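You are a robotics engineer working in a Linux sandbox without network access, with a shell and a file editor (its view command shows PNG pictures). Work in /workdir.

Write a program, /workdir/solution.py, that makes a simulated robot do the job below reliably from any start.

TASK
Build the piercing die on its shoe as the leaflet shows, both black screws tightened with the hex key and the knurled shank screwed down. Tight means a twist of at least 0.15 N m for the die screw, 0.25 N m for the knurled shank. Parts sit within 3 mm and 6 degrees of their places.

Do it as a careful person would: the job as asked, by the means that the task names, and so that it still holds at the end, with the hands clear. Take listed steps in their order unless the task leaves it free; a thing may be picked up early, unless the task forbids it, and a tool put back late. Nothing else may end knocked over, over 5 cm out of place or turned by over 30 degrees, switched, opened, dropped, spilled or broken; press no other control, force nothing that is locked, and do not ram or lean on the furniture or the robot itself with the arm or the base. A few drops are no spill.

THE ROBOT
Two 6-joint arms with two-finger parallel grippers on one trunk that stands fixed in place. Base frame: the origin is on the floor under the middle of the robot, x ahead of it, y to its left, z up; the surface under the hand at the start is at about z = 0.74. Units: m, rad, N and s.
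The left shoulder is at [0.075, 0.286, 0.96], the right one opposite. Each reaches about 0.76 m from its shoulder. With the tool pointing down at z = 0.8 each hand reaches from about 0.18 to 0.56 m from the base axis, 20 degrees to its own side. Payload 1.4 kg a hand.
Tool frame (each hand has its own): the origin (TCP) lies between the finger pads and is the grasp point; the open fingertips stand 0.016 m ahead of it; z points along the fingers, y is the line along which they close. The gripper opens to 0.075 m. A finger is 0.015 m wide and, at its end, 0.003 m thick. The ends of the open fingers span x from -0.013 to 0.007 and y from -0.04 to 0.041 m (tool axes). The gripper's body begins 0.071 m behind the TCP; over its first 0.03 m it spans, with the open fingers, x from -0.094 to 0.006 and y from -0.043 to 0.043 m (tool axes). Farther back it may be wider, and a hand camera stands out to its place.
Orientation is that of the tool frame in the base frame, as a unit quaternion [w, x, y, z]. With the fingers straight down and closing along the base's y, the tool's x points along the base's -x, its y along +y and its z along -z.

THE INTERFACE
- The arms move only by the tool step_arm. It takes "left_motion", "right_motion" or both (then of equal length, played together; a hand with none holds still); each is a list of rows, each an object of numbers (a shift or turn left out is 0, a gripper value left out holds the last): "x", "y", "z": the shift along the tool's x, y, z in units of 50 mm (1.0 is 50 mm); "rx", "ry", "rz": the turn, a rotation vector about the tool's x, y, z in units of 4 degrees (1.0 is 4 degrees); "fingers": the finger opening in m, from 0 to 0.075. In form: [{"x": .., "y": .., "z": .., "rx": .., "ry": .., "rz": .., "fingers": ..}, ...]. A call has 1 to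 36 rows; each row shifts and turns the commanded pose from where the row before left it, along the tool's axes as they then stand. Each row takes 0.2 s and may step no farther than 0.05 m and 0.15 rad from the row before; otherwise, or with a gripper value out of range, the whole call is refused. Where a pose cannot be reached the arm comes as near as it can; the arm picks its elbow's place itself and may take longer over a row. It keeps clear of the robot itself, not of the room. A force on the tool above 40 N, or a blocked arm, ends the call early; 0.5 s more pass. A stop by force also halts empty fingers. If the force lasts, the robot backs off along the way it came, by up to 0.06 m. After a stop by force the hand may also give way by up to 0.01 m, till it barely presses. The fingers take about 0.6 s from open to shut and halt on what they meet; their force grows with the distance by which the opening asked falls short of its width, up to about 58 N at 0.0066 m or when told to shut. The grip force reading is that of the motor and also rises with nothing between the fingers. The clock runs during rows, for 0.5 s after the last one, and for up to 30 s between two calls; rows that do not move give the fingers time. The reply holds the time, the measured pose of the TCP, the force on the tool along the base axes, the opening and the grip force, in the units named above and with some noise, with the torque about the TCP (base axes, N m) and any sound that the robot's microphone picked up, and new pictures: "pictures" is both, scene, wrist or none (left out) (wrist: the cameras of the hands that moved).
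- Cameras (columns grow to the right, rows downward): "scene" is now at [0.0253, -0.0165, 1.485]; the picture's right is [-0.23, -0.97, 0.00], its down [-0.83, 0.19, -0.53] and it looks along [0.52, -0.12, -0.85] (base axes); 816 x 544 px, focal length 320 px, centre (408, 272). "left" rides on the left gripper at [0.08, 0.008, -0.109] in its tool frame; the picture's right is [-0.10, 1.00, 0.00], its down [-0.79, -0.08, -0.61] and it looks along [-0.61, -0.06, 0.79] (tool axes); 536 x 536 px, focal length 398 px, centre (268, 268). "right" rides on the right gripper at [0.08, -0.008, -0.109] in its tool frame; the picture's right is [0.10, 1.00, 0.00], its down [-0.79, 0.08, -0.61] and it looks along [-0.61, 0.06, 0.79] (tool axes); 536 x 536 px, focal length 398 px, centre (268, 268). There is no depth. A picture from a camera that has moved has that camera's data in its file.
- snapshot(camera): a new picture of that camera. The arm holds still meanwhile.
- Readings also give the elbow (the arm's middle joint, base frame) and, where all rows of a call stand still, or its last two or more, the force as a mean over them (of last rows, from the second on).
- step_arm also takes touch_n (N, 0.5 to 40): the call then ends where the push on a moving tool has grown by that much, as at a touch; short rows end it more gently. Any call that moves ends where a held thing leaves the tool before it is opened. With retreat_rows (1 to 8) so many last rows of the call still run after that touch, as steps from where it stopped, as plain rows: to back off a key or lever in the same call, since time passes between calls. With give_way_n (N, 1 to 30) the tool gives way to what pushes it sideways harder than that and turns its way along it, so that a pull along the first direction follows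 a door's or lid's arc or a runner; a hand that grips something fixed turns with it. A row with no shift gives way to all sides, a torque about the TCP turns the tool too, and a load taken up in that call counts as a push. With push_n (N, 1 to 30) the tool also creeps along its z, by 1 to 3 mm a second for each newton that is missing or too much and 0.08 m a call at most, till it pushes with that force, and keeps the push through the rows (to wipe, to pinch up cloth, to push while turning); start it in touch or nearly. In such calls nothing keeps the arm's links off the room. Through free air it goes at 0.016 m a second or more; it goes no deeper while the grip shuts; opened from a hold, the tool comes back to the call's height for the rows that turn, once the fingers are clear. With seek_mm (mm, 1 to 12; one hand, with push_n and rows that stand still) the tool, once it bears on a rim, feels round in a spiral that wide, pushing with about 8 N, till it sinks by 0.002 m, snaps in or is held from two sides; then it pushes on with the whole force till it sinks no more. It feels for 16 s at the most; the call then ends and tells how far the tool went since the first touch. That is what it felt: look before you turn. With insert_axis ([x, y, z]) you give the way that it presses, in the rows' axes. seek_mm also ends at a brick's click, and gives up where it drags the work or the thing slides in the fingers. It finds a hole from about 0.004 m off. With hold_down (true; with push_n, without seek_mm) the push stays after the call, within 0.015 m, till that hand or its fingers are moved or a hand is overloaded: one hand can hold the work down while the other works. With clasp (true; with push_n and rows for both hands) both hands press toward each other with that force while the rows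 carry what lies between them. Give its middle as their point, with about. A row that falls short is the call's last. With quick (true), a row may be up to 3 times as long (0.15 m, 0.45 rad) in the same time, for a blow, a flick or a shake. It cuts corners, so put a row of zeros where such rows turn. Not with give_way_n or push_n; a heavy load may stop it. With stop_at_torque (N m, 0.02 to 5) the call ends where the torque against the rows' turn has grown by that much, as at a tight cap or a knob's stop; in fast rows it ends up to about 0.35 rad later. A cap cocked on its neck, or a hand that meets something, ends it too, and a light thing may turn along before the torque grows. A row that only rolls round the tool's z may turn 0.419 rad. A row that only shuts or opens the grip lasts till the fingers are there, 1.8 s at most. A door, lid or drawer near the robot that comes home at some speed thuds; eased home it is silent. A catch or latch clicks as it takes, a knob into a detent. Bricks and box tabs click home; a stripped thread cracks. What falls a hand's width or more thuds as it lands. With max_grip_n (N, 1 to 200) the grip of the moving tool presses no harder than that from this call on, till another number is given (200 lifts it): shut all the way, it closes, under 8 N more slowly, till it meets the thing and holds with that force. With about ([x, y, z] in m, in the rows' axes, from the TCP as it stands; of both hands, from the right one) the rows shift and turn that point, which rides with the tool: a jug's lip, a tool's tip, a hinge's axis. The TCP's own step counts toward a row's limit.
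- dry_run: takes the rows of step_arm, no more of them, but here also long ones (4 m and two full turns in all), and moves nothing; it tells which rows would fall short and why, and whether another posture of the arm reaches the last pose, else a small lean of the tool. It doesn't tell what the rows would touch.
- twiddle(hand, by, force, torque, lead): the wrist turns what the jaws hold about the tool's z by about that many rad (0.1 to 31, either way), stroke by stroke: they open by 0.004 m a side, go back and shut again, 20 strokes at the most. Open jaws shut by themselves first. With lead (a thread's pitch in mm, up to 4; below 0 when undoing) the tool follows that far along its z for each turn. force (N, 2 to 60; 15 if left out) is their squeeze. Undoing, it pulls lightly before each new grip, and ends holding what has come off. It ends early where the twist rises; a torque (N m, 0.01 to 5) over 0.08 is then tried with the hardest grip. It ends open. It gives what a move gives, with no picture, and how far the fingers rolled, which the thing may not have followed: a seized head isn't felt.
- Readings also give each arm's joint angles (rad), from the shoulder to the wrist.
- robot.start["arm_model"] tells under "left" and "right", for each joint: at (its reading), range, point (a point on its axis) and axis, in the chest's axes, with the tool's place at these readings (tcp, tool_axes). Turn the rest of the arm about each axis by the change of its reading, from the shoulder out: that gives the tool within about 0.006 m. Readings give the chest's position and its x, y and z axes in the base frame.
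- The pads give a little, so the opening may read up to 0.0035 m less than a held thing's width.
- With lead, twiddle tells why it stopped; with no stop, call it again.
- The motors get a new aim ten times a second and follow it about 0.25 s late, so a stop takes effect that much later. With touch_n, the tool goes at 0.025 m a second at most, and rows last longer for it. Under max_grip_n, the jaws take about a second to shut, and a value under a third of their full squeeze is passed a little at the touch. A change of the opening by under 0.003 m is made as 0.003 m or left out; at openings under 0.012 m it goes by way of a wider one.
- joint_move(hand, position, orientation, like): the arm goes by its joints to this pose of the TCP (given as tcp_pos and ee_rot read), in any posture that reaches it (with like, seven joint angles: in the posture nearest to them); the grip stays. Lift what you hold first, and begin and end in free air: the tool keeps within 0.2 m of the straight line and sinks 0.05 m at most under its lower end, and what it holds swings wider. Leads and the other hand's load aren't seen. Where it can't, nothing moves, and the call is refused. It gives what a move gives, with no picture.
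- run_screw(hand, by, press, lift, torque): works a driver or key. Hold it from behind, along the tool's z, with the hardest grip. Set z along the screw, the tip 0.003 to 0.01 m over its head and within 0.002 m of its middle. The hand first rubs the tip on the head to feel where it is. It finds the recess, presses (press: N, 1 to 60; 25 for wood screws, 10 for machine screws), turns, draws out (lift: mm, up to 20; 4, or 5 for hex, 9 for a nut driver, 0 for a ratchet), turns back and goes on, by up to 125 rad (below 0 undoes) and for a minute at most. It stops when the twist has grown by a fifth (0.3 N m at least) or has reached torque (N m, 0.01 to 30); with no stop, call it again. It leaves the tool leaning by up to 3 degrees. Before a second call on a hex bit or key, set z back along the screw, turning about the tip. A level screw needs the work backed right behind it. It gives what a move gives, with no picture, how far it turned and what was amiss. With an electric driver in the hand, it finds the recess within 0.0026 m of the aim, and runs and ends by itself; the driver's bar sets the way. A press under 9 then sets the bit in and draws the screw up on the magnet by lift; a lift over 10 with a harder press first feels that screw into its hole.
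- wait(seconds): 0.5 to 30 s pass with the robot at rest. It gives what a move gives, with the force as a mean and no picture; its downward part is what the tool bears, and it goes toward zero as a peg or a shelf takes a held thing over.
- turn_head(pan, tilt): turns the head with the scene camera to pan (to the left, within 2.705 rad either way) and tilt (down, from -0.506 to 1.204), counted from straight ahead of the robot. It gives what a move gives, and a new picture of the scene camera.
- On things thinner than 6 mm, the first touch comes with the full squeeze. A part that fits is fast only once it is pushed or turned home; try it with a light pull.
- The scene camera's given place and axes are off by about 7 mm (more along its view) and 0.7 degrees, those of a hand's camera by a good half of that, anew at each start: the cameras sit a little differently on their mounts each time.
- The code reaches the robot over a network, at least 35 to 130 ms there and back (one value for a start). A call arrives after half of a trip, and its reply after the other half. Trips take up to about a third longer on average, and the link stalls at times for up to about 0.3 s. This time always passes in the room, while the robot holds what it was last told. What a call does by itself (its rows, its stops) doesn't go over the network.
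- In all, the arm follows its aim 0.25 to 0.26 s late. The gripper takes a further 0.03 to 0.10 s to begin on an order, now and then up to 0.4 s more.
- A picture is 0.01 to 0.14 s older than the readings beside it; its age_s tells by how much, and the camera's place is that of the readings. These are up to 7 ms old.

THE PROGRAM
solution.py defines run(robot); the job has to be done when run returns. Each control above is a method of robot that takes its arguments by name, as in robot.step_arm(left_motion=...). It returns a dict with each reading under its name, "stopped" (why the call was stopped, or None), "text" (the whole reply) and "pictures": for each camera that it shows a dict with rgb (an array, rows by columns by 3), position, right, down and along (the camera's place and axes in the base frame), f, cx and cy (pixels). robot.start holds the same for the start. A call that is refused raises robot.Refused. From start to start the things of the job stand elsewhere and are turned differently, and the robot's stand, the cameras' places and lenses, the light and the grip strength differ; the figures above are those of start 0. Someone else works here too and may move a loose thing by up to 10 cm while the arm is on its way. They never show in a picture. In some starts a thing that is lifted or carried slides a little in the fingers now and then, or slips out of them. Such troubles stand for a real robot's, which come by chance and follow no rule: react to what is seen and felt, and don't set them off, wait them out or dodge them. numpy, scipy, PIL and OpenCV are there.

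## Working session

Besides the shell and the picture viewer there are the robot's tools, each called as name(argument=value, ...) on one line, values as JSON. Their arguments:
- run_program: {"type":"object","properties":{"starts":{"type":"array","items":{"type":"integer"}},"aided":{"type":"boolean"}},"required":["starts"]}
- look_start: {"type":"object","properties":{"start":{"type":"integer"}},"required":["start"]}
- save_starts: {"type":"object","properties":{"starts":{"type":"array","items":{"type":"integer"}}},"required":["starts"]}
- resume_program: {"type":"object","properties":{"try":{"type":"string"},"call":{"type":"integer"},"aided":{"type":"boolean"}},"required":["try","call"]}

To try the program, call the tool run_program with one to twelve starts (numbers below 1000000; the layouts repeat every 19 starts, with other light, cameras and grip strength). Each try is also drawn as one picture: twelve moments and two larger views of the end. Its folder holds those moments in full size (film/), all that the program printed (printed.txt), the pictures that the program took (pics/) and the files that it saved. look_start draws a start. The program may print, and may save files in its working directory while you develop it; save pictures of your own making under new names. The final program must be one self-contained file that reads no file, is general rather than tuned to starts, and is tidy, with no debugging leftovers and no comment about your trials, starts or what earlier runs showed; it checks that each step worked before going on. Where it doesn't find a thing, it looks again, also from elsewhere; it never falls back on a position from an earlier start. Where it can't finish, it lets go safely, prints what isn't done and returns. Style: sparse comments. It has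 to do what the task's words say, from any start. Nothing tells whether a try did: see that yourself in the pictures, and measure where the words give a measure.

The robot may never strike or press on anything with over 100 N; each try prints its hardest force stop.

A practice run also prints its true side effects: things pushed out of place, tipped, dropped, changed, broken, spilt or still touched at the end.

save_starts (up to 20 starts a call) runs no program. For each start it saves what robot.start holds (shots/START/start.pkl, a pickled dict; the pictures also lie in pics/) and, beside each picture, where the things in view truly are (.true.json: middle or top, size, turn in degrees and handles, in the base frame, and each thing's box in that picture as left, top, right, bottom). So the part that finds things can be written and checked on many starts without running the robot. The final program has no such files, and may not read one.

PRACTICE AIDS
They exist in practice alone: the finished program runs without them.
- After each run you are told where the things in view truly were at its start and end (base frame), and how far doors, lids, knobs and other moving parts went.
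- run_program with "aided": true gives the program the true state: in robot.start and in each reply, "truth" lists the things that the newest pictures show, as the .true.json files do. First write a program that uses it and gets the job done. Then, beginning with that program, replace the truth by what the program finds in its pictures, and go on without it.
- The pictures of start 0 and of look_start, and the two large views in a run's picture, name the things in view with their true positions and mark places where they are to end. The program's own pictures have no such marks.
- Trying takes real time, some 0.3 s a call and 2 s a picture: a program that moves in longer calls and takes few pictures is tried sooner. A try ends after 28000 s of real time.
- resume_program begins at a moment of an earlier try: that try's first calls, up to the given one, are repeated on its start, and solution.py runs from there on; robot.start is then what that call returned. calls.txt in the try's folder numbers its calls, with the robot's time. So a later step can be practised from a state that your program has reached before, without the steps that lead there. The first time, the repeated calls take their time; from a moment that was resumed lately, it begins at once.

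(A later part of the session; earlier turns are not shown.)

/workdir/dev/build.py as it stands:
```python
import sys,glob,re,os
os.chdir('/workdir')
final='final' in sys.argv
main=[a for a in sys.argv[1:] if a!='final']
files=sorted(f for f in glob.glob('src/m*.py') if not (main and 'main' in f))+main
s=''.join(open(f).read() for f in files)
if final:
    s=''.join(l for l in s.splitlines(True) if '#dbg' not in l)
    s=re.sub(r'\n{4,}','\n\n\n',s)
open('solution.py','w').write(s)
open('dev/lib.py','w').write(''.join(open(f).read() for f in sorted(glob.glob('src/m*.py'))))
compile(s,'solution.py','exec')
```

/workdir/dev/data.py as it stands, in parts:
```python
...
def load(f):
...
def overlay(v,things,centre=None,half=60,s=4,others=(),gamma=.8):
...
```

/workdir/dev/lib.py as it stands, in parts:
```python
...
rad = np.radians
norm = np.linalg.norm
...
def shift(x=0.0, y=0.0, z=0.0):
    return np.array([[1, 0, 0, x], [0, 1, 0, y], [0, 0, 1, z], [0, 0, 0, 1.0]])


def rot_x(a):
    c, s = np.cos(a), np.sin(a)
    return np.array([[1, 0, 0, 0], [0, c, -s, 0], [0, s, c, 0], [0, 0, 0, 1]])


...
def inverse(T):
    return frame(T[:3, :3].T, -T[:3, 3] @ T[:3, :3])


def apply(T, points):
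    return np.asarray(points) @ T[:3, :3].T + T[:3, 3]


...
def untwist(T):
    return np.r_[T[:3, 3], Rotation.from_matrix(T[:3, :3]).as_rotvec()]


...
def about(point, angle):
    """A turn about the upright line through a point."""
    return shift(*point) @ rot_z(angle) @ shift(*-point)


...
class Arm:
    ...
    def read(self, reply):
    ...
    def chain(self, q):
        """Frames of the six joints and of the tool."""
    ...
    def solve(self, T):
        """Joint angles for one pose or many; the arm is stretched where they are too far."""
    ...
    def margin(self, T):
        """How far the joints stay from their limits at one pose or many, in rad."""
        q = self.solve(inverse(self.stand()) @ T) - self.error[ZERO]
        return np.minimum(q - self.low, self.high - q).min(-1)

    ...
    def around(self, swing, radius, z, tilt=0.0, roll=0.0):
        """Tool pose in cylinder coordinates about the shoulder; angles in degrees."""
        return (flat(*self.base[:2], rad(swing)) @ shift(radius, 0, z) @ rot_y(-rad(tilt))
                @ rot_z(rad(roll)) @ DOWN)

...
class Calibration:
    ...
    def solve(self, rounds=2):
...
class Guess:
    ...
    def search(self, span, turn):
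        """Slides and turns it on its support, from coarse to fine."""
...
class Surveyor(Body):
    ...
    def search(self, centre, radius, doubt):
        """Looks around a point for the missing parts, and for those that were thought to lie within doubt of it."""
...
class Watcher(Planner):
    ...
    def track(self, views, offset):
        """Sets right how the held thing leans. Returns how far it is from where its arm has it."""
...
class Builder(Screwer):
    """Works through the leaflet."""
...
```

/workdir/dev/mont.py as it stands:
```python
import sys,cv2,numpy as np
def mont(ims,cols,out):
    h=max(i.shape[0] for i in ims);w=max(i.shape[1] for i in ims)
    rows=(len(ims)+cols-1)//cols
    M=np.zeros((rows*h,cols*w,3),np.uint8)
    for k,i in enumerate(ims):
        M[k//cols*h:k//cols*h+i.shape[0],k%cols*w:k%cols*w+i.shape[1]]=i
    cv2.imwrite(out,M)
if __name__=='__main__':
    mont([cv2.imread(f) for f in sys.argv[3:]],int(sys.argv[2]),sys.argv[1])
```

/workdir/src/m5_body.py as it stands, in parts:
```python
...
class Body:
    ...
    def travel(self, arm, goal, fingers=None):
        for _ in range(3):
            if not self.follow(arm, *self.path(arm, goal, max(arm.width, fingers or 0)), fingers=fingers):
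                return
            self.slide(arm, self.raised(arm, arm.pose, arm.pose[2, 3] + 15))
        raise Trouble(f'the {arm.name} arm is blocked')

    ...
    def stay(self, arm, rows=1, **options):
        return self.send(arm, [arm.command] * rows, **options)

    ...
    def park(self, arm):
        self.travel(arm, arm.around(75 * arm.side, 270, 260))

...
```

```bash
cd /workdir && python - <<'EOF'
import re
L=open('runs/041_start1/notes.txt').read().replace('array','').splitlines()
o=[]
for l in L:
    l=re.sub(r' +',' ',l)
    if l.startswith(' vantages') or l.startswith('==') or 'GAVE' in l: print(l[:150])
    if l.startswith(' track'): o=['T',re.sub(r'track \S+ \d+','',l)]
    if l.startswith(' head'): m=re.search(r'head \[ ?\S+ \S+ (\S+) ?\].*\(\(\[(.*?)\]\), (\S+),',l);o+=['z',m[1],'yaw',m[3]] if m else ['?']
    if l.startswith(' in ['): o+=[l]
    if l.startswith(' wound'): print(re.sub(r'(\.\d)\d',r'\1',' '.join(o)),re.sub(r'F \[.*?\]','',l)[:90])
EOF
```

```text
== state 398 tighten the screws with the key
== state 411 
 vantages 100 [(1, 305, 98, 15), (1, 380, -177, 21)]
T   [ 0.3 -3.5 2.5] [-0.0 0.9 -0.1] z 53.8 yaw -72.0  in [-0.1 0.4 -1.9] [-1.4 -1. 2.5]  wound 102.92 Tz 0.02 [0.08, 0.08, 0.08, 0.07, -0.01, 0.02]  off [ 2.05 -5.49 0.21]
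T   [-0.5 -2.7 2.3] [ 0.0 -0.0 0.0] z 53.5 yaw -162.0  in [-0.2 0.5 -1.9] [-4.2 -0.9 3. ]  wound 126.04 Tz 0.05 []  off [-1.04 1.67 0.54]
T   [-0.3 -3.4 1.9] [-0.1 0.3 -0. ] z 53.2 yaw 115.0  in [ 0.1 -0.0 -2.3] [0. 0.8 1.5]  wound 104.22 Tz 0.02 [0.03, 0.01, 0.05, 0.03, 0.02]  off [-0.21 1.37 -0.69]
T   [-0.4 -3.5 2.5] [-0.0 0.2 0.0] z 53.0 yaw 17.0  in [-0.3 0.7 -2.2] [ 0. -0.2 3.4]  wound 126.0 Tz 0.05 []  off [-0.05 -1.06 2.61]
T   [-0.2 -4.7 2.6] [-0.1 0.6 -0.0] z 52.7 yaw -68.0  in [-0.5 0.4 -3.0] [1.1 0.1 0.3]  wound 102.72 Tz 0.04 [0.06, 0.05, 0.08, 0.06, -0.03, 0.04]  off [ 1.07 -2.15 0.88]
T   [-0.6 -4.0 2.7] [ 0. 0.2 -0.0] z 52.3 yaw -162.0  in [-0.3 1.4 -2.3] [ 2.4 -1. 7.1]  wound 126.01 Tz 0.06 []  off [ 0.23 -0.78 1.79]
T   [-0.5 -4.4 3.2] [-0.1 0.6 -0.0] z 52.0 yaw 101.0  in [-0.1 0.3 -1.9] [-2.1 0. 1. ]  wound 105.66 Tz 0.05 [0.05, 0.07, 0.05, 0.0, 0.05]  off [-0.43 0.17 -0.42]
T   [-0.4 -4.3 3.2] [-0.1 0.3 -0.0] z 51.5 yaw 15.0  in [-0.1 0.1 -2.0] [-4.5 -0.4 2.2]  wound 125.55 Tz 0.06 []  off [-0.07 -1.34 2.58]
T   [-0.2 -5.1 3.1] [-0.1 0.4 0.1] z 51.3 yaw -79.0  in [ 0.6 0.5 -1.3] [ 0.4 -0.4 1.5]  wound 103.9 Tz 0.02 [0.02, 0.02, 0.05, 0.07, 0.02]  off [-0.88 6.19 1.85]
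T   [-0.2 -4.7 3.3] [-0.1 0.6 -0.0] z 51.0 yaw -153.0  in [-0.3 0.7 -2.1] [ 0.8 -0.2 5.6]  wound 126.19 Tz 0.08 []  off [ 2.67 -8.73 -0.36]
T   [-0.6 -4.8 4.2] [-0.2 -0.0 -0.0] z 50.7 yaw 114.0  in [ 1.2 0.4 -1.2 ] [-2.7 -1.4 4.9]  wound 98.53 Tz 0.01 [0.03, 0.04, 0.03, 0.01, 0.02, 0.08, 0.01]  off [ 5.54 -5.3 2. ]
T   [-1.0 -5.3 3.9] [0.0 0.1 0.0] z 50.4 yaw 55.0  in [ 0.0 -0.0 2.3] [-3.9 0.6 -1.8]  wound 97.31 Tz 0.03 [0.0, 0.01, 0.01, 0.0, 0.04, 0.02, 0.03]  off [-7.06 3.57 2.84]
T   [-0.6 -5.4 3.8] [-0.1 0.3 0.0] z 50.4 yaw 55.0  in [-0.1 0.5 -1.1] [ 0.5 -0.1 1.3]  wound 99.55 Tz 0.07 [0.03, 0.0, 0.04, 0.04, 0.06, 0.03, 0.07]  off [ 4.01 -7.24 -0.49]
T   [-0.5 -5.6 4.6] [0.0 0.0 0.0] z 50.1 yaw -39.0  in [ 3.8 -5.4 -1.7] [ 1.3 -1.1 11. ]  wound 89.05 Tz 0.08 [0.06, 0.08, 0.08, 0.05, 0.08, 0.1, 0.08, 0.09, 0.08]  off [ 9.63 -2.
T   [-0.6 -6.3 4.1] [-0.0 2.5 -0.0] z 50. yaw -109.0  in [ 0.5 0.2 -0.8] [-0.8 -1.3 6.2]  wound 98.31 Tz 0.02 [0.05, 0.02, 0.01, 0.03, 0.02, 0.06, 0.02]  off [-4.34 0.62 -4.75]
T   [-0.9 -6.0 3.8] [-0.1 -0.0 0.1] z 49.9 yaw -137.0  in [-0.2 0.0 -1.6] [-1. -0.2 2.6]  wound 126.39 Tz 0.04 []  off [-0.84 0.44 0.07]
T   [-0.9 -6.8 4.5] [0.0 0.0 0.2] z 49.5 yaw 136.0  in [-0.1 -0.1 -1.2] [-2. -0.9 4.1]  wound 100.09 Tz 0.07 [0.06, 0.05, 0.07, 0.01, 0.05, 0.07]  off [ 4.14 -9.55 2.34]
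T   [-0.7 -7.3 4.6] [-0.1 0.3 0.0] z 49.4 yaw 87.0  in [-0.7 0.1 -1.9] [ 0.3 -0.6 5.3]  wound 71.48 Tz 0.06 [0.03, 0.03, 0.03, 0.03, 0.06, 0.0, 0.03, 0.02, 0.04, 0.05, 0.03, 0.0
T   [-0.7 -7.6 4.5] [0. 0.1 0.0] z 49.4 yaw 23.0  in [-0.3 0.2 -2.4] [1.3 0.1 4.4]  wound 102.29 Tz -0.01 [0.02, 0.02, 0.04, 0.01, 0.0, -0.01]  off [-2.3 6.68 -2.42]
T   [-0.7 -7.6 5.0] [-0.0 0.1 -0.1 ] z 49.2 yaw -34.0  in [-0.7 -0.2 -1.1] [ 1.3 -0.9 4.2]  wound 95.63 Tz 0.52 [0.52]  off [ 4.88 -8.15 -0.19]
== state 1011 
 vantages 100 [(1, 271, 59, 16), (1, 363, 140, 15)]
T   [-1.6 1.2 1.4] [-0.0 -0.1 0.0] z 53.7 yaw 164.0  in [ 1.1 0.5 -3.5] [-0.2 0.7 1.2]  wound 125.62 Tz 0.06 []  off [-1.09 2.63 0.17]
T   [-1.6 0.9 3.2] [-0.0 0.1 0.0] z 53.7 yaw 164.0  in [ 0.1 0.3 -3.8] [-0.1 0.5 0.7]  wound 125.71 Tz 0.03 []  off [-3.6 3.34 0.03]
T   [-1.8 1.2 4.8] [-0.0 0.0 0.0] z 53.7 yaw 164.0  in [-0.7 -0.3 -4.7] [-2.9 -0.8 -0.5]  wound 125.56 Tz 0.03 []  off [-3.79 3.02 0.19]
T   [-1.6 0.5 4.3] [-0.0 -0.2 0.0] z 53.8 yaw 164.0  in [ 0.8 0.3 -3.5] [-0.1 -0.6 0.9]  wound 125.8 Tz 0.06 []  off [-2.36 2.78 0.55]
T   [-1.7 0.5 4.5] [-0.0 -0.0 0.0] z 53.7 yaw 164.0  in [-0.2 -0.1 -3.7] [-1.3 -0.1 -0.1]  wound 125.59 Tz 0.06 []  off [-2.73 2.52 0.58]
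T   [-1.2 -0.5 4.7] [-0. -0.2 -0.0] z 53.8 yaw 164.0  in [-0.2 0.1 -3.8] [-2. -0.6 -0.2]  wound 125.9 Tz 0.05 []  off [-1.12 3.18 0.05]
T   [-1.8 0.4 5.7] [ 0.0 -0.2 -0.0] z 53.8 yaw 164.0  in [ 0.6 0.8 -3.0] [1.4 0. 0.9]  wound 125.89 Tz 0.04 []  off [-0.63 3.45 0.24]
T   [-1.4 -0.0 5.3] [-0.0 0.1 0.0] z 53.7 yaw 164.0  in [ 0.3 0.3 -3.7] [-0.9 0.5 0.1]  wound 125.96 Tz 0.06 []  off [-1.88 3.37 0.62]
T   [-1.8 0.4 4.4] [ 0.0 0.0 -0.0] z 53.7 yaw 164.0  in [ 0.4 -0.7 -3.5] [-0.6 1. 0.8]  wound 125.51 Tz 0.05 []  off [-2.94 3.02 0.19]
T   [-1.5 0.0 4.7] [ 0.0 -0.1 -0. ] z 53.7 yaw 164.0  in [-0.9 0.2 -3.6] [ 1.8 -0.2 0.2]  wound 125.82 Tz 0.0 []  off [-1.37 3.73 1.1 ]
T   [-1.9 1.2 4.2] [-0.0 -0.0 0.0] z 53.7 yaw 164.0  in [ 0.6 0.2 -2.9] [ 0.6 -0.3 0.9]  wound 125.69 Tz 0.04 []  off [-2.5 3.53 0.69]
T   [-0.9 0.1 4.3 ] [-0.0 0.0 0.0] z 53.8 yaw 164.0  in [ 0.3 0.4 -3.9] [2.8 0.9 0.9]  wound 125.86 Tz 0.05 []  off [-1.28 4.36 -0.82]
T   [-1.6 0.3 3.3] [ 0.0 -0.0 -0.0] z 53.8 yaw 164.0  in [ 0.3 -0.2 -2.3] [-0.1 0. 0.8]  wound 125.76 Tz 0.05 []  off [-0.21 2.7 0.3 ]
T   [-1.6 0.6 4.1] [-0.0 -0.0 0.0] z 53.8 yaw 164.0  in [-0.6 -0.4 -4.6] [ 0.2 -0.4 -0.1]  wound 125.83 Tz 0.08 []  off [-1.76 4.05 0.39]
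T   [-1.5 0.8 4.3] [-0.0 0.0 0.0] z 53.8 yaw 164.0  in [-0.4 0.4 -3.5] [ 0.2 -0.9 1.9]  wound 125.61 Tz 0.04 []  off [-2.76 3.81 -0.1 ]
T   [-1.8 0.5 4.4] [-0.0 0.3 0.0] z 53.7 yaw 164.0  in [-0.7 0.3 -3.7] [ 1.9 -0.1 0.6]  wound 125.8 Tz 0.03 []  off [-0.68 4.68 0.36]
T   [-1.6 0.3 4.2 ] [-0.0 -0.1 0.0] z 53.7 yaw 164.0  in [ 0.8 0.2 -3.4] [-1.9 -0.7 1. ]  wound 125.89 Tz 0.01 []  off [-3.69 4.35 0.44]
T   [-1.4 0.0 4.2] [-0.0 0.1 0.0] z 53.8 yaw 164.0  in [-0.4 -0.2 -2.5] [-1.6 0. 0.3]  wound 125.55 Tz 0.02 []  off [-1.44 4.46 0.94]
T   [-1.4 0.6 4.5] [0.0 0.2 0. ] z 53.8 yaw 164.0  in [-0.6 -0.1 -3.4] [0. 0.3 1.2]  wound 125.95 Tz 0.06 []  off [-1.03 5.49 -0.01]
T   [-1.5 0.3 4.0] [ 0.0 0.0 -0.0] z 53.7 yaw 164.0  in [-0.6 0. -4.4] [0.9 1.1 0.7]  wound 125.61 Tz 0.07 []  off [-1.87 4.63 -0.17]
T   [-1.6 0.8 4.1] [0.0 0.4 0.0] z 53.5 yaw 164.0  in [-0.0 0.1 -4.7 ] [ 0. -0.4 1. ]  wound 125.67 Tz 0.03 []  off [-3.02 3.65 0.1 ]
T   [-1.2 0.4 4.3] [-0.0 -0.0 0.0] z 53.7 yaw 164.0  in [-0.6 -0.8 -4.7] [-0.4 -0.2 0.9]  wound 125.89 Tz 0.02 []  off [-1.5 4.65 -0.55]
T   [-1.7 0.5 4.1] [-0.0 -0.1 0.1 ] z 53.8 yaw 164.0  in [-0.5 0.0 -3.9] [-0.2 0.6 0.6]  wound 125.67 Tz 0.06 []  off [-1.89 4.96 -0.41]
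T   [-1.5 0.5 4.4 ] [-0.0 0.2 0.0] z 53.7 yaw 164.0  in [ 0.4 0.4 -3.0] [ 0.4 -0.2 1.2]  wound 125.85 Tz 0.07 []  off [-2.1 4.66 -0.97]
T   [-1.6 0.8 4.3] [ 0. 0.0 -0.0] z 53.7 yaw 164.0  in [ 0.5 0.9 -3.7] [ 0.2 -0.7 1.3]  wound 125.82 Tz -0.01 []  off [-1.9 4.61 -0.74]
T   [-1.6 0.9 3.8] [-0.0 0.2 0.0] z 53.8 yaw 164.0  in [-0.4 -0.1 -2.8] [1.1 0.5 1.2]  wound 125.6 Tz 0.05 []  off [-2.19 4.67 -0.46]
T   [-1.8 0.9 5.2] [ 0.0 -0.2 -0.0] z 53.8 yaw 164.0  in [ 0.1 -0.0 -3.2 ] [-1. 0.1 0.3]  wound 125.66 Tz 0.08 []  off [-4.06 4.36 -1.22]
T   [-1.8 0.3 5.4 ] [ 0.0 -0.1 -0. ] z 53.8 yaw 164.0  in [ 0.1 0.7 -2.4] [ 0.2 -0.4 1. ]  wound 125.53 Tz 0.07 []  off [-1.33 5.79 -0.15]
T   [-1.4 0.9 3.5] [-0.0 0.3 0.0] z 53.8 yaw 164.0  in [ 0.8 0.3 -3.6 ] [-0.7 0.6 0.7]  wound 125.94 Tz 0.05 []  off [-1.53 5.59 -0.43]
T   [-2.0 0.7 4.6] [-0.0 -0.0 0.0] z 53.9 yaw 164.0  in [-0.1 -0.5 -3.2] [ 0.7 -0.1 0.4]  wound 125.44 Tz 0.05 []  off [-2.74 5.04 -0.44]
T   [-1.7 1.7 3.9] [ 0.0 0.4 -0.0] z 53.8 yaw 164.0  in [ 0.2 -0.0 -3.4] [-4.2 -2.5 -1. ]  wound 125.43 Tz 0.03 []  off [-2.51 5.18 -0.93]
GAVE UP a screw does not get tight
== state 1559 
```

```bash
cd /workdir/dev && export OMP_NUM_THREADS=1 OPENBLAS_NUM_THREADS=1 && ls ../runs/041_start1/shots/*.pkl | sed -n '2,4p;62,67p' && cat > d2.py <<'EOF'
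from data import *
import sys
F=sorted(glob.glob('../runs/041_start1/shots/*track.pkl'));ims=[]
for f in F[0:3]+F[66:69]:
    d=pickle.load(open(f,'rb'));v=d['view'];k=d['things'][0]
    ims.append(cv2.resize(overlay(v,[k],apply(k.pose,(0,0,50)),half=130,s=2),(520,520)))
mont(ims,3,'/workdir/v/a.png')
EOF
python d2.py
```

```text
../runs/041_start1/shots/0420_040_track.pkl
../runs/041_start1/shots/0420_041_track.pkl
../runs/041_start1/shots/0420_042_track.pkl
../runs/041_start1/shots/1040_100_nohost.pkl
../runs/041_start1/shots/1040_101_track.pkl
../runs/041_start1/shots/1040_102_track.pkl
../runs/041_start1/shots/1055_103_nohost.pkl
../runs/041_start1/shots/1055_104_track.pkl
../runs/041_start1/shots/1055_105_track.pkl
```

View /workdir/v/a.png

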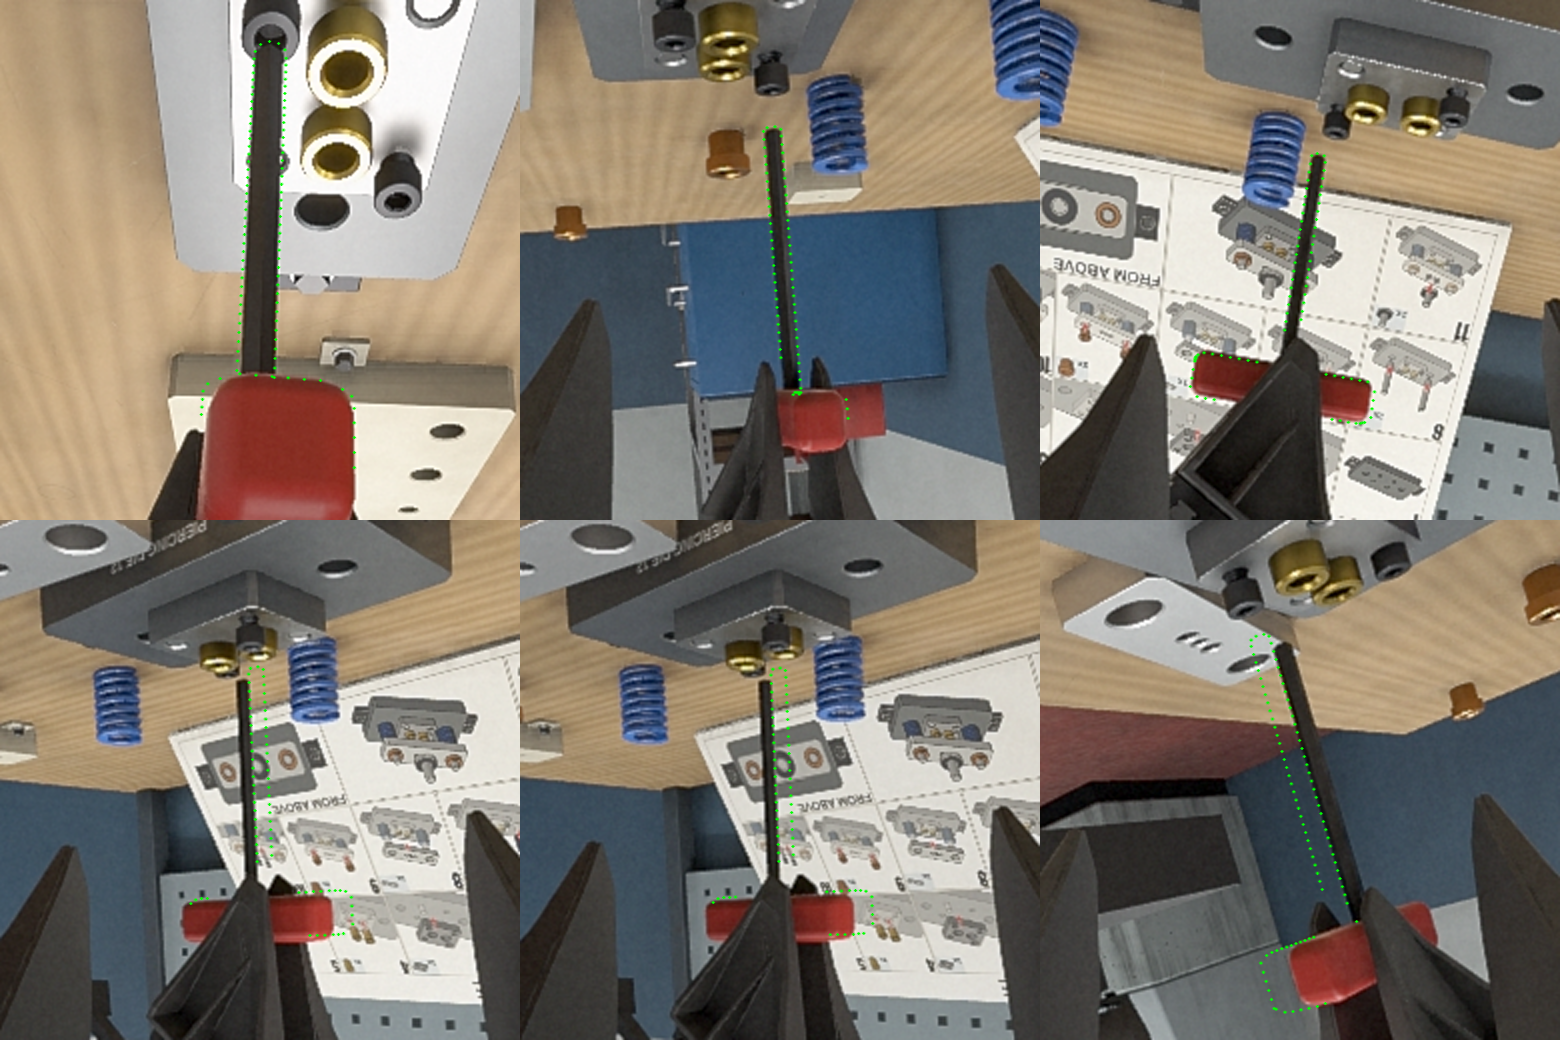

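```bash
cd /workdir/dev && export OMP_NUM_THREADS=1 OPENBLAS_NUM_THREADS=1 && cat > d3.py <<'EOF'
from data import *
F=sorted(glob.glob('../runs/041_start1/shots/*track.pkl'))
D=[pickle.load(open(f,'rb')) for f in F[:3]]
own=D[0]['view'];R=own.arm;K=D[0]['things'][0].pose
def links(arm,q):
    P=arm.chain(q);p=P[:,:3,3];T=P[6]
    return {'upper':(p[1],p[2]),'fore':(p[2],apply(P[2],(60,0,60))),'fore2':(apply(P[2],(60,0,60)),p[3]),'wrist':(p[3],p[4]),'motor':(p[4],apply(T,(-44,0,-70))),'finger':(apply(T,(-44,0,-70)),apply(T,(0,0,16))),'cam':(apply(T,(0,0,-114)),apply(T,(88,0,-114)))}
def dist(a,b):
    t=np.linspace(0,1,20)[:,None];A=a[0]+t*(a[1]-a[0]);B=b[0]+t*(b[1]-b[0]);return norm(A[:,None]-B,axis=2).min()
for d in D[1:]:
    v=d['view'];print(v.tool[:3,3],v.q)
    for a in (0,60,90,103,126):
        T=about(K[:3,3],-rad(a))@shift(z=-12)@own.tool;A=links(R,R.solve(T));B=links(v.arm,v.q)
        print(a,sorted((round(dist(A[i],B[j])),i,j) for i in A for j in B)[:4])
EOF
python d3.py
```

```text
[444.03  14.63 152.47] [-0.45  0.46  1.82  0.15 -0.7  -0.72]
0 [(134, 'finger', 'finger'), (169, 'motor', 'finger'), (184, 'finger', 'motor'), (186, 'motor', 'motor')]
60 [(139, 'finger', 'finger'), (169, 'motor', 'finger'), (186, 'finger', 'motor'), (186, 'motor', 'motor')]
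90 [(144, 'finger', 'finger'), (170, 'motor', 'finger'), (175, 'cam', 'finger'), (184, 'cam', 'motor')]
103 [(146, 'finger', 'finger'), (158, 'cam', 'finger'), (168, 'cam', 'motor'), (170, 'motor', 'finger')]
126 [(114, 'cam', 'finger'), (125, 'cam', 'motor'), (148, 'finger', 'finger'), (171, 'cam', 'cam')]
[ 253.57 -136.69  197.42] [-1.33  0.55  1.36  0.9   0.79  1.45]
0 [(137, 'upper', 'cam'), (154, 'upper', 'motor'), (154, 'upper', 'wrist'), (170, 'upper', 'fore2')]
60 [(93, 'cam', 'finger'), (137, 'upper', 'cam'), (150, 'cam', 'motor'), (159, 'upper', 'motor')]
90 [(65, 'cam', 'finger'), (123, 'cam', 'motor'), (135, 'upper', 'cam'), (151, 'upper', 'motor')]
103 [(82, 'cam', 'finger'), (131, 'cam', 'motor'), (133, 'upper', 'cam'), (145, 'upper', 'motor')]
126 [(130, 'upper', 'cam'), (131, 'cam', 'finger'), (132, 'upper', 'motor'), (132, 'upper', 'wrist')]
```

```bash
cd /workdir && cat > dev/x_g.py <<'EOF'

def run(robot):
    b=Builder(robot);L,R=b.arms;out=[];rng=np.random.default_rng(1)
    b.headroom=100;b.park(L)
    for x in ((25,420,170,10,0),(30,450,190,35,40),(15,380,200,30,-70),(40,330,220,0,90)):
        b.travel(R,R.around(*x));b.stay(R,2);n=0
        while n<130:
            T=L.around(*rng.uniform((-85,200,130,-10,-110),(-15,620,380,65,110)))@rot_x(rng.uniform(-.4,.4))
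            if L.margin(T)<.08: continue
            A=R.chain(R.q)[1:,:3,3];B=L.chain(L.solve(T))[1:,:3,3]
            if not 70<norm(A[:,None]-B,axis=2).min()<210: continue
            n+=1;st=untwist(inverse(L.command)@T)/np.r_[[50]*3,[rad(4)]*3]
            try:
                r=robot.dry_run(left_motion=[dict(zip(('x','y','z','rx','ry','rz'),st.tolist()))]);out.append((R.q,L.solve(T),r['text']))
            except robot.Refused as e: out.append((R.q,L.solve(T),'REFUSED '+str(e)))
    pickle.dump(out,open('dry.pkl','wb'));robot.turn_head(pan=2.6,tilt=-0.4)
EOF
python dev/build.py dev/x_common.py dev/x_g.py
```

```text
(no output)
```

run_program(starts=[1], aided=true)

```text
start 1: the program ran to its end; ended at 51 s after 530 calls; force stops 0; side effects: none; picture: runs/042_start1/film.png
truly, at the start (base frame, m): guide pillar middle [0.493, 0.22, 0.801], turned -90.0 degrees; dowel pin middle [0.571, 0.049, 0.757], turned -74.0 degrees; die button middle [0.655, 0.178, 0.752], turned 39.0 degrees; die spring middle [0.592, -0.161, 0.765], turned 62.0 degrees; punch middle [0.355, -0.022, 0.764], turned 161.0 degrees; guide pillar middle [0.493, 0.17, 0.801], turned -90.0 degrees; dowel pin middle [0.605, 0.137, 0.757], turned 37.0 degrees; die button middle [0.375, 0.023, 0.752], turned -173.0 degrees; die spring middle [0.535, -0.288, 0.765], turned 70.0 degrees; guide bush middle [0.48, -0.378, 0.753], turned -77.0 degrees; punch middle [0.273, -0.118, 0.764], turned -120.0 degrees; die block middle [0.356, -0.33, 0.748], turned 153.0 degrees; punch plate middle [0.361, -0.175, 0.749], turned 80.0 degrees; die screw middle [0.599, -0.094, 0.745], turned 7.0 degrees; die screw middle [0.57, 0.097, 0.745], turned -115.0 degrees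; knurled shank middle [0.651, 0.09, 0.759], turned 116.0 degrees
truly, at the end (base frame, m): guide pillar middle [0.493, 0.22, 0.801], turned -90.0 degrees; punch middle [0.355, -0.022, 0.764], turned 161.0 degrees; guide pillar middle [0.493, 0.17, 0.801], turned -90.0 degrees; die button middle [0.375, 0.023, 0.752], turned -173.0 degrees; punch middle [0.273, -0.118, 0.764], turned -120.0 degrees; punch plate middle [0.361, -0.175, 0.749], turned 80.0 degrees; die screw middle [0.57, 0.097, 0.745], turned -115.0 degrees; knurled shank middle [0.651, 0.09, 0.759], turned 116.0 degrees
```

```bash
cd /workdir && python - <<'EOF'
import pickle,re,collections
D=pickle.load(open('runs/042_start1/dry.pkl','rb'))
C=collections.Counter(re.sub(r'-?[\d.]+','#',d[2])[:330] for d in D)
for k,v in C.most_common(7): print(v,k)
EOF
```

```text
199 every row is in reach
127 left hand would fall short: row # (row #: joint # at its end (# is at the shoulder); short by # m and # rad; another posture of the arm reaches the last pose)
54 left hand would fall short: row # (row #: the arm would meet the other arm; short by # m and # rad; no clear posture reaches the last pose from here; it does with the tool turned by [#, #, #] rad about the base axes)
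46 left hand would fall short: row # (row #: the arm would meet the robot's body; short by # m and # rad; another posture of the arm reaches the last pose)
37 left hand would fall short: row # (row #: joint # at its end (# is at the shoulder); short by # m and # rad; no clear posture reaches the last pose from here; it does with the tool turned by [#, #, #] rad about the base axes)
20 left hand would fall short: row # (row #: joint # at its end (# is at the shoulder); short by # m and # rad; no clear posture reaches the last pose from here)
15 left hand would fall short: row # (row #: the arm would meet the robot's body; short by # m and # rad; no clear posture reaches the last pose from here; it does with the tool turned by [#, #, #] rad about the base axes)
```

```bash
cd /workdir && wc -l src/*.py dev/*.py
```

```text
   122 src/m0_geom.py
   147 src/m1_arm.py
    76 src/m2_view.py
   204 src/m3_things.py
   133 src/m4_edges.py
    97 src/m4b_calib.py
    75 src/m4c_scene.py
   241 src/m4d_parts.py
   196 src/m5_body.py
   187 src/m6_survey.py
   226 src/m7_plan.py
   211 src/m8_hands.py
   127 src/m8b_screw.py
   113 src/m9_build.py
    12 dev/build.py
     9 dev/c1.py
    12 dev/c2.py
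    12 dev/c3.py
    22 dev/d1.py
     7 dev/d2.py
    14 dev/d3.py
    49 dev/data.py
     9 dev/f1.py
    22 dev/g1.py
    40 dev/g2.py
    16 dev/g3.py
    36 dev/g4.py
    36 dev/g5.py
    53 dev/g6.py
    23 dev/g7.py
    14 dev/k0.py
    16 dev/k1.py
    24 dev/k2.py
    17 dev/k3.py
    11 dev/k4.py
    17 dev/k5.py
     4 dev/k6.py
     7 dev/k7.py
    19 dev/k8.py
    55 dev/kin.py
  2155 dev/lib.py
    10 dev/mont.py
    27 dev/p1.py
    14 dev/p2.py
    11 dev/q1.py
     5 dev/sh.py
    28 dev/simple.py
    10 dev/sub.py
    21 dev/t1.py
    33 dev/t2.py
    29 dev/t3.py
    24 dev/t4.py
    14 dev/t5.py
    58 dev/vis0.py
     6 dev/x_a.py
     6 dev/x_b.py
    39 dev/x_c.py
     8 dev/x_cal.py
    53 dev/x_common.py
    20 dev/x_d.py
    14 dev/x_d0.py
    16 dev/x_e.py
    13 dev/x_f.py
    16 dev/x_g.py
    23 dev/x_settle.py
    15 dev/x_survey.py
  5379 total
```

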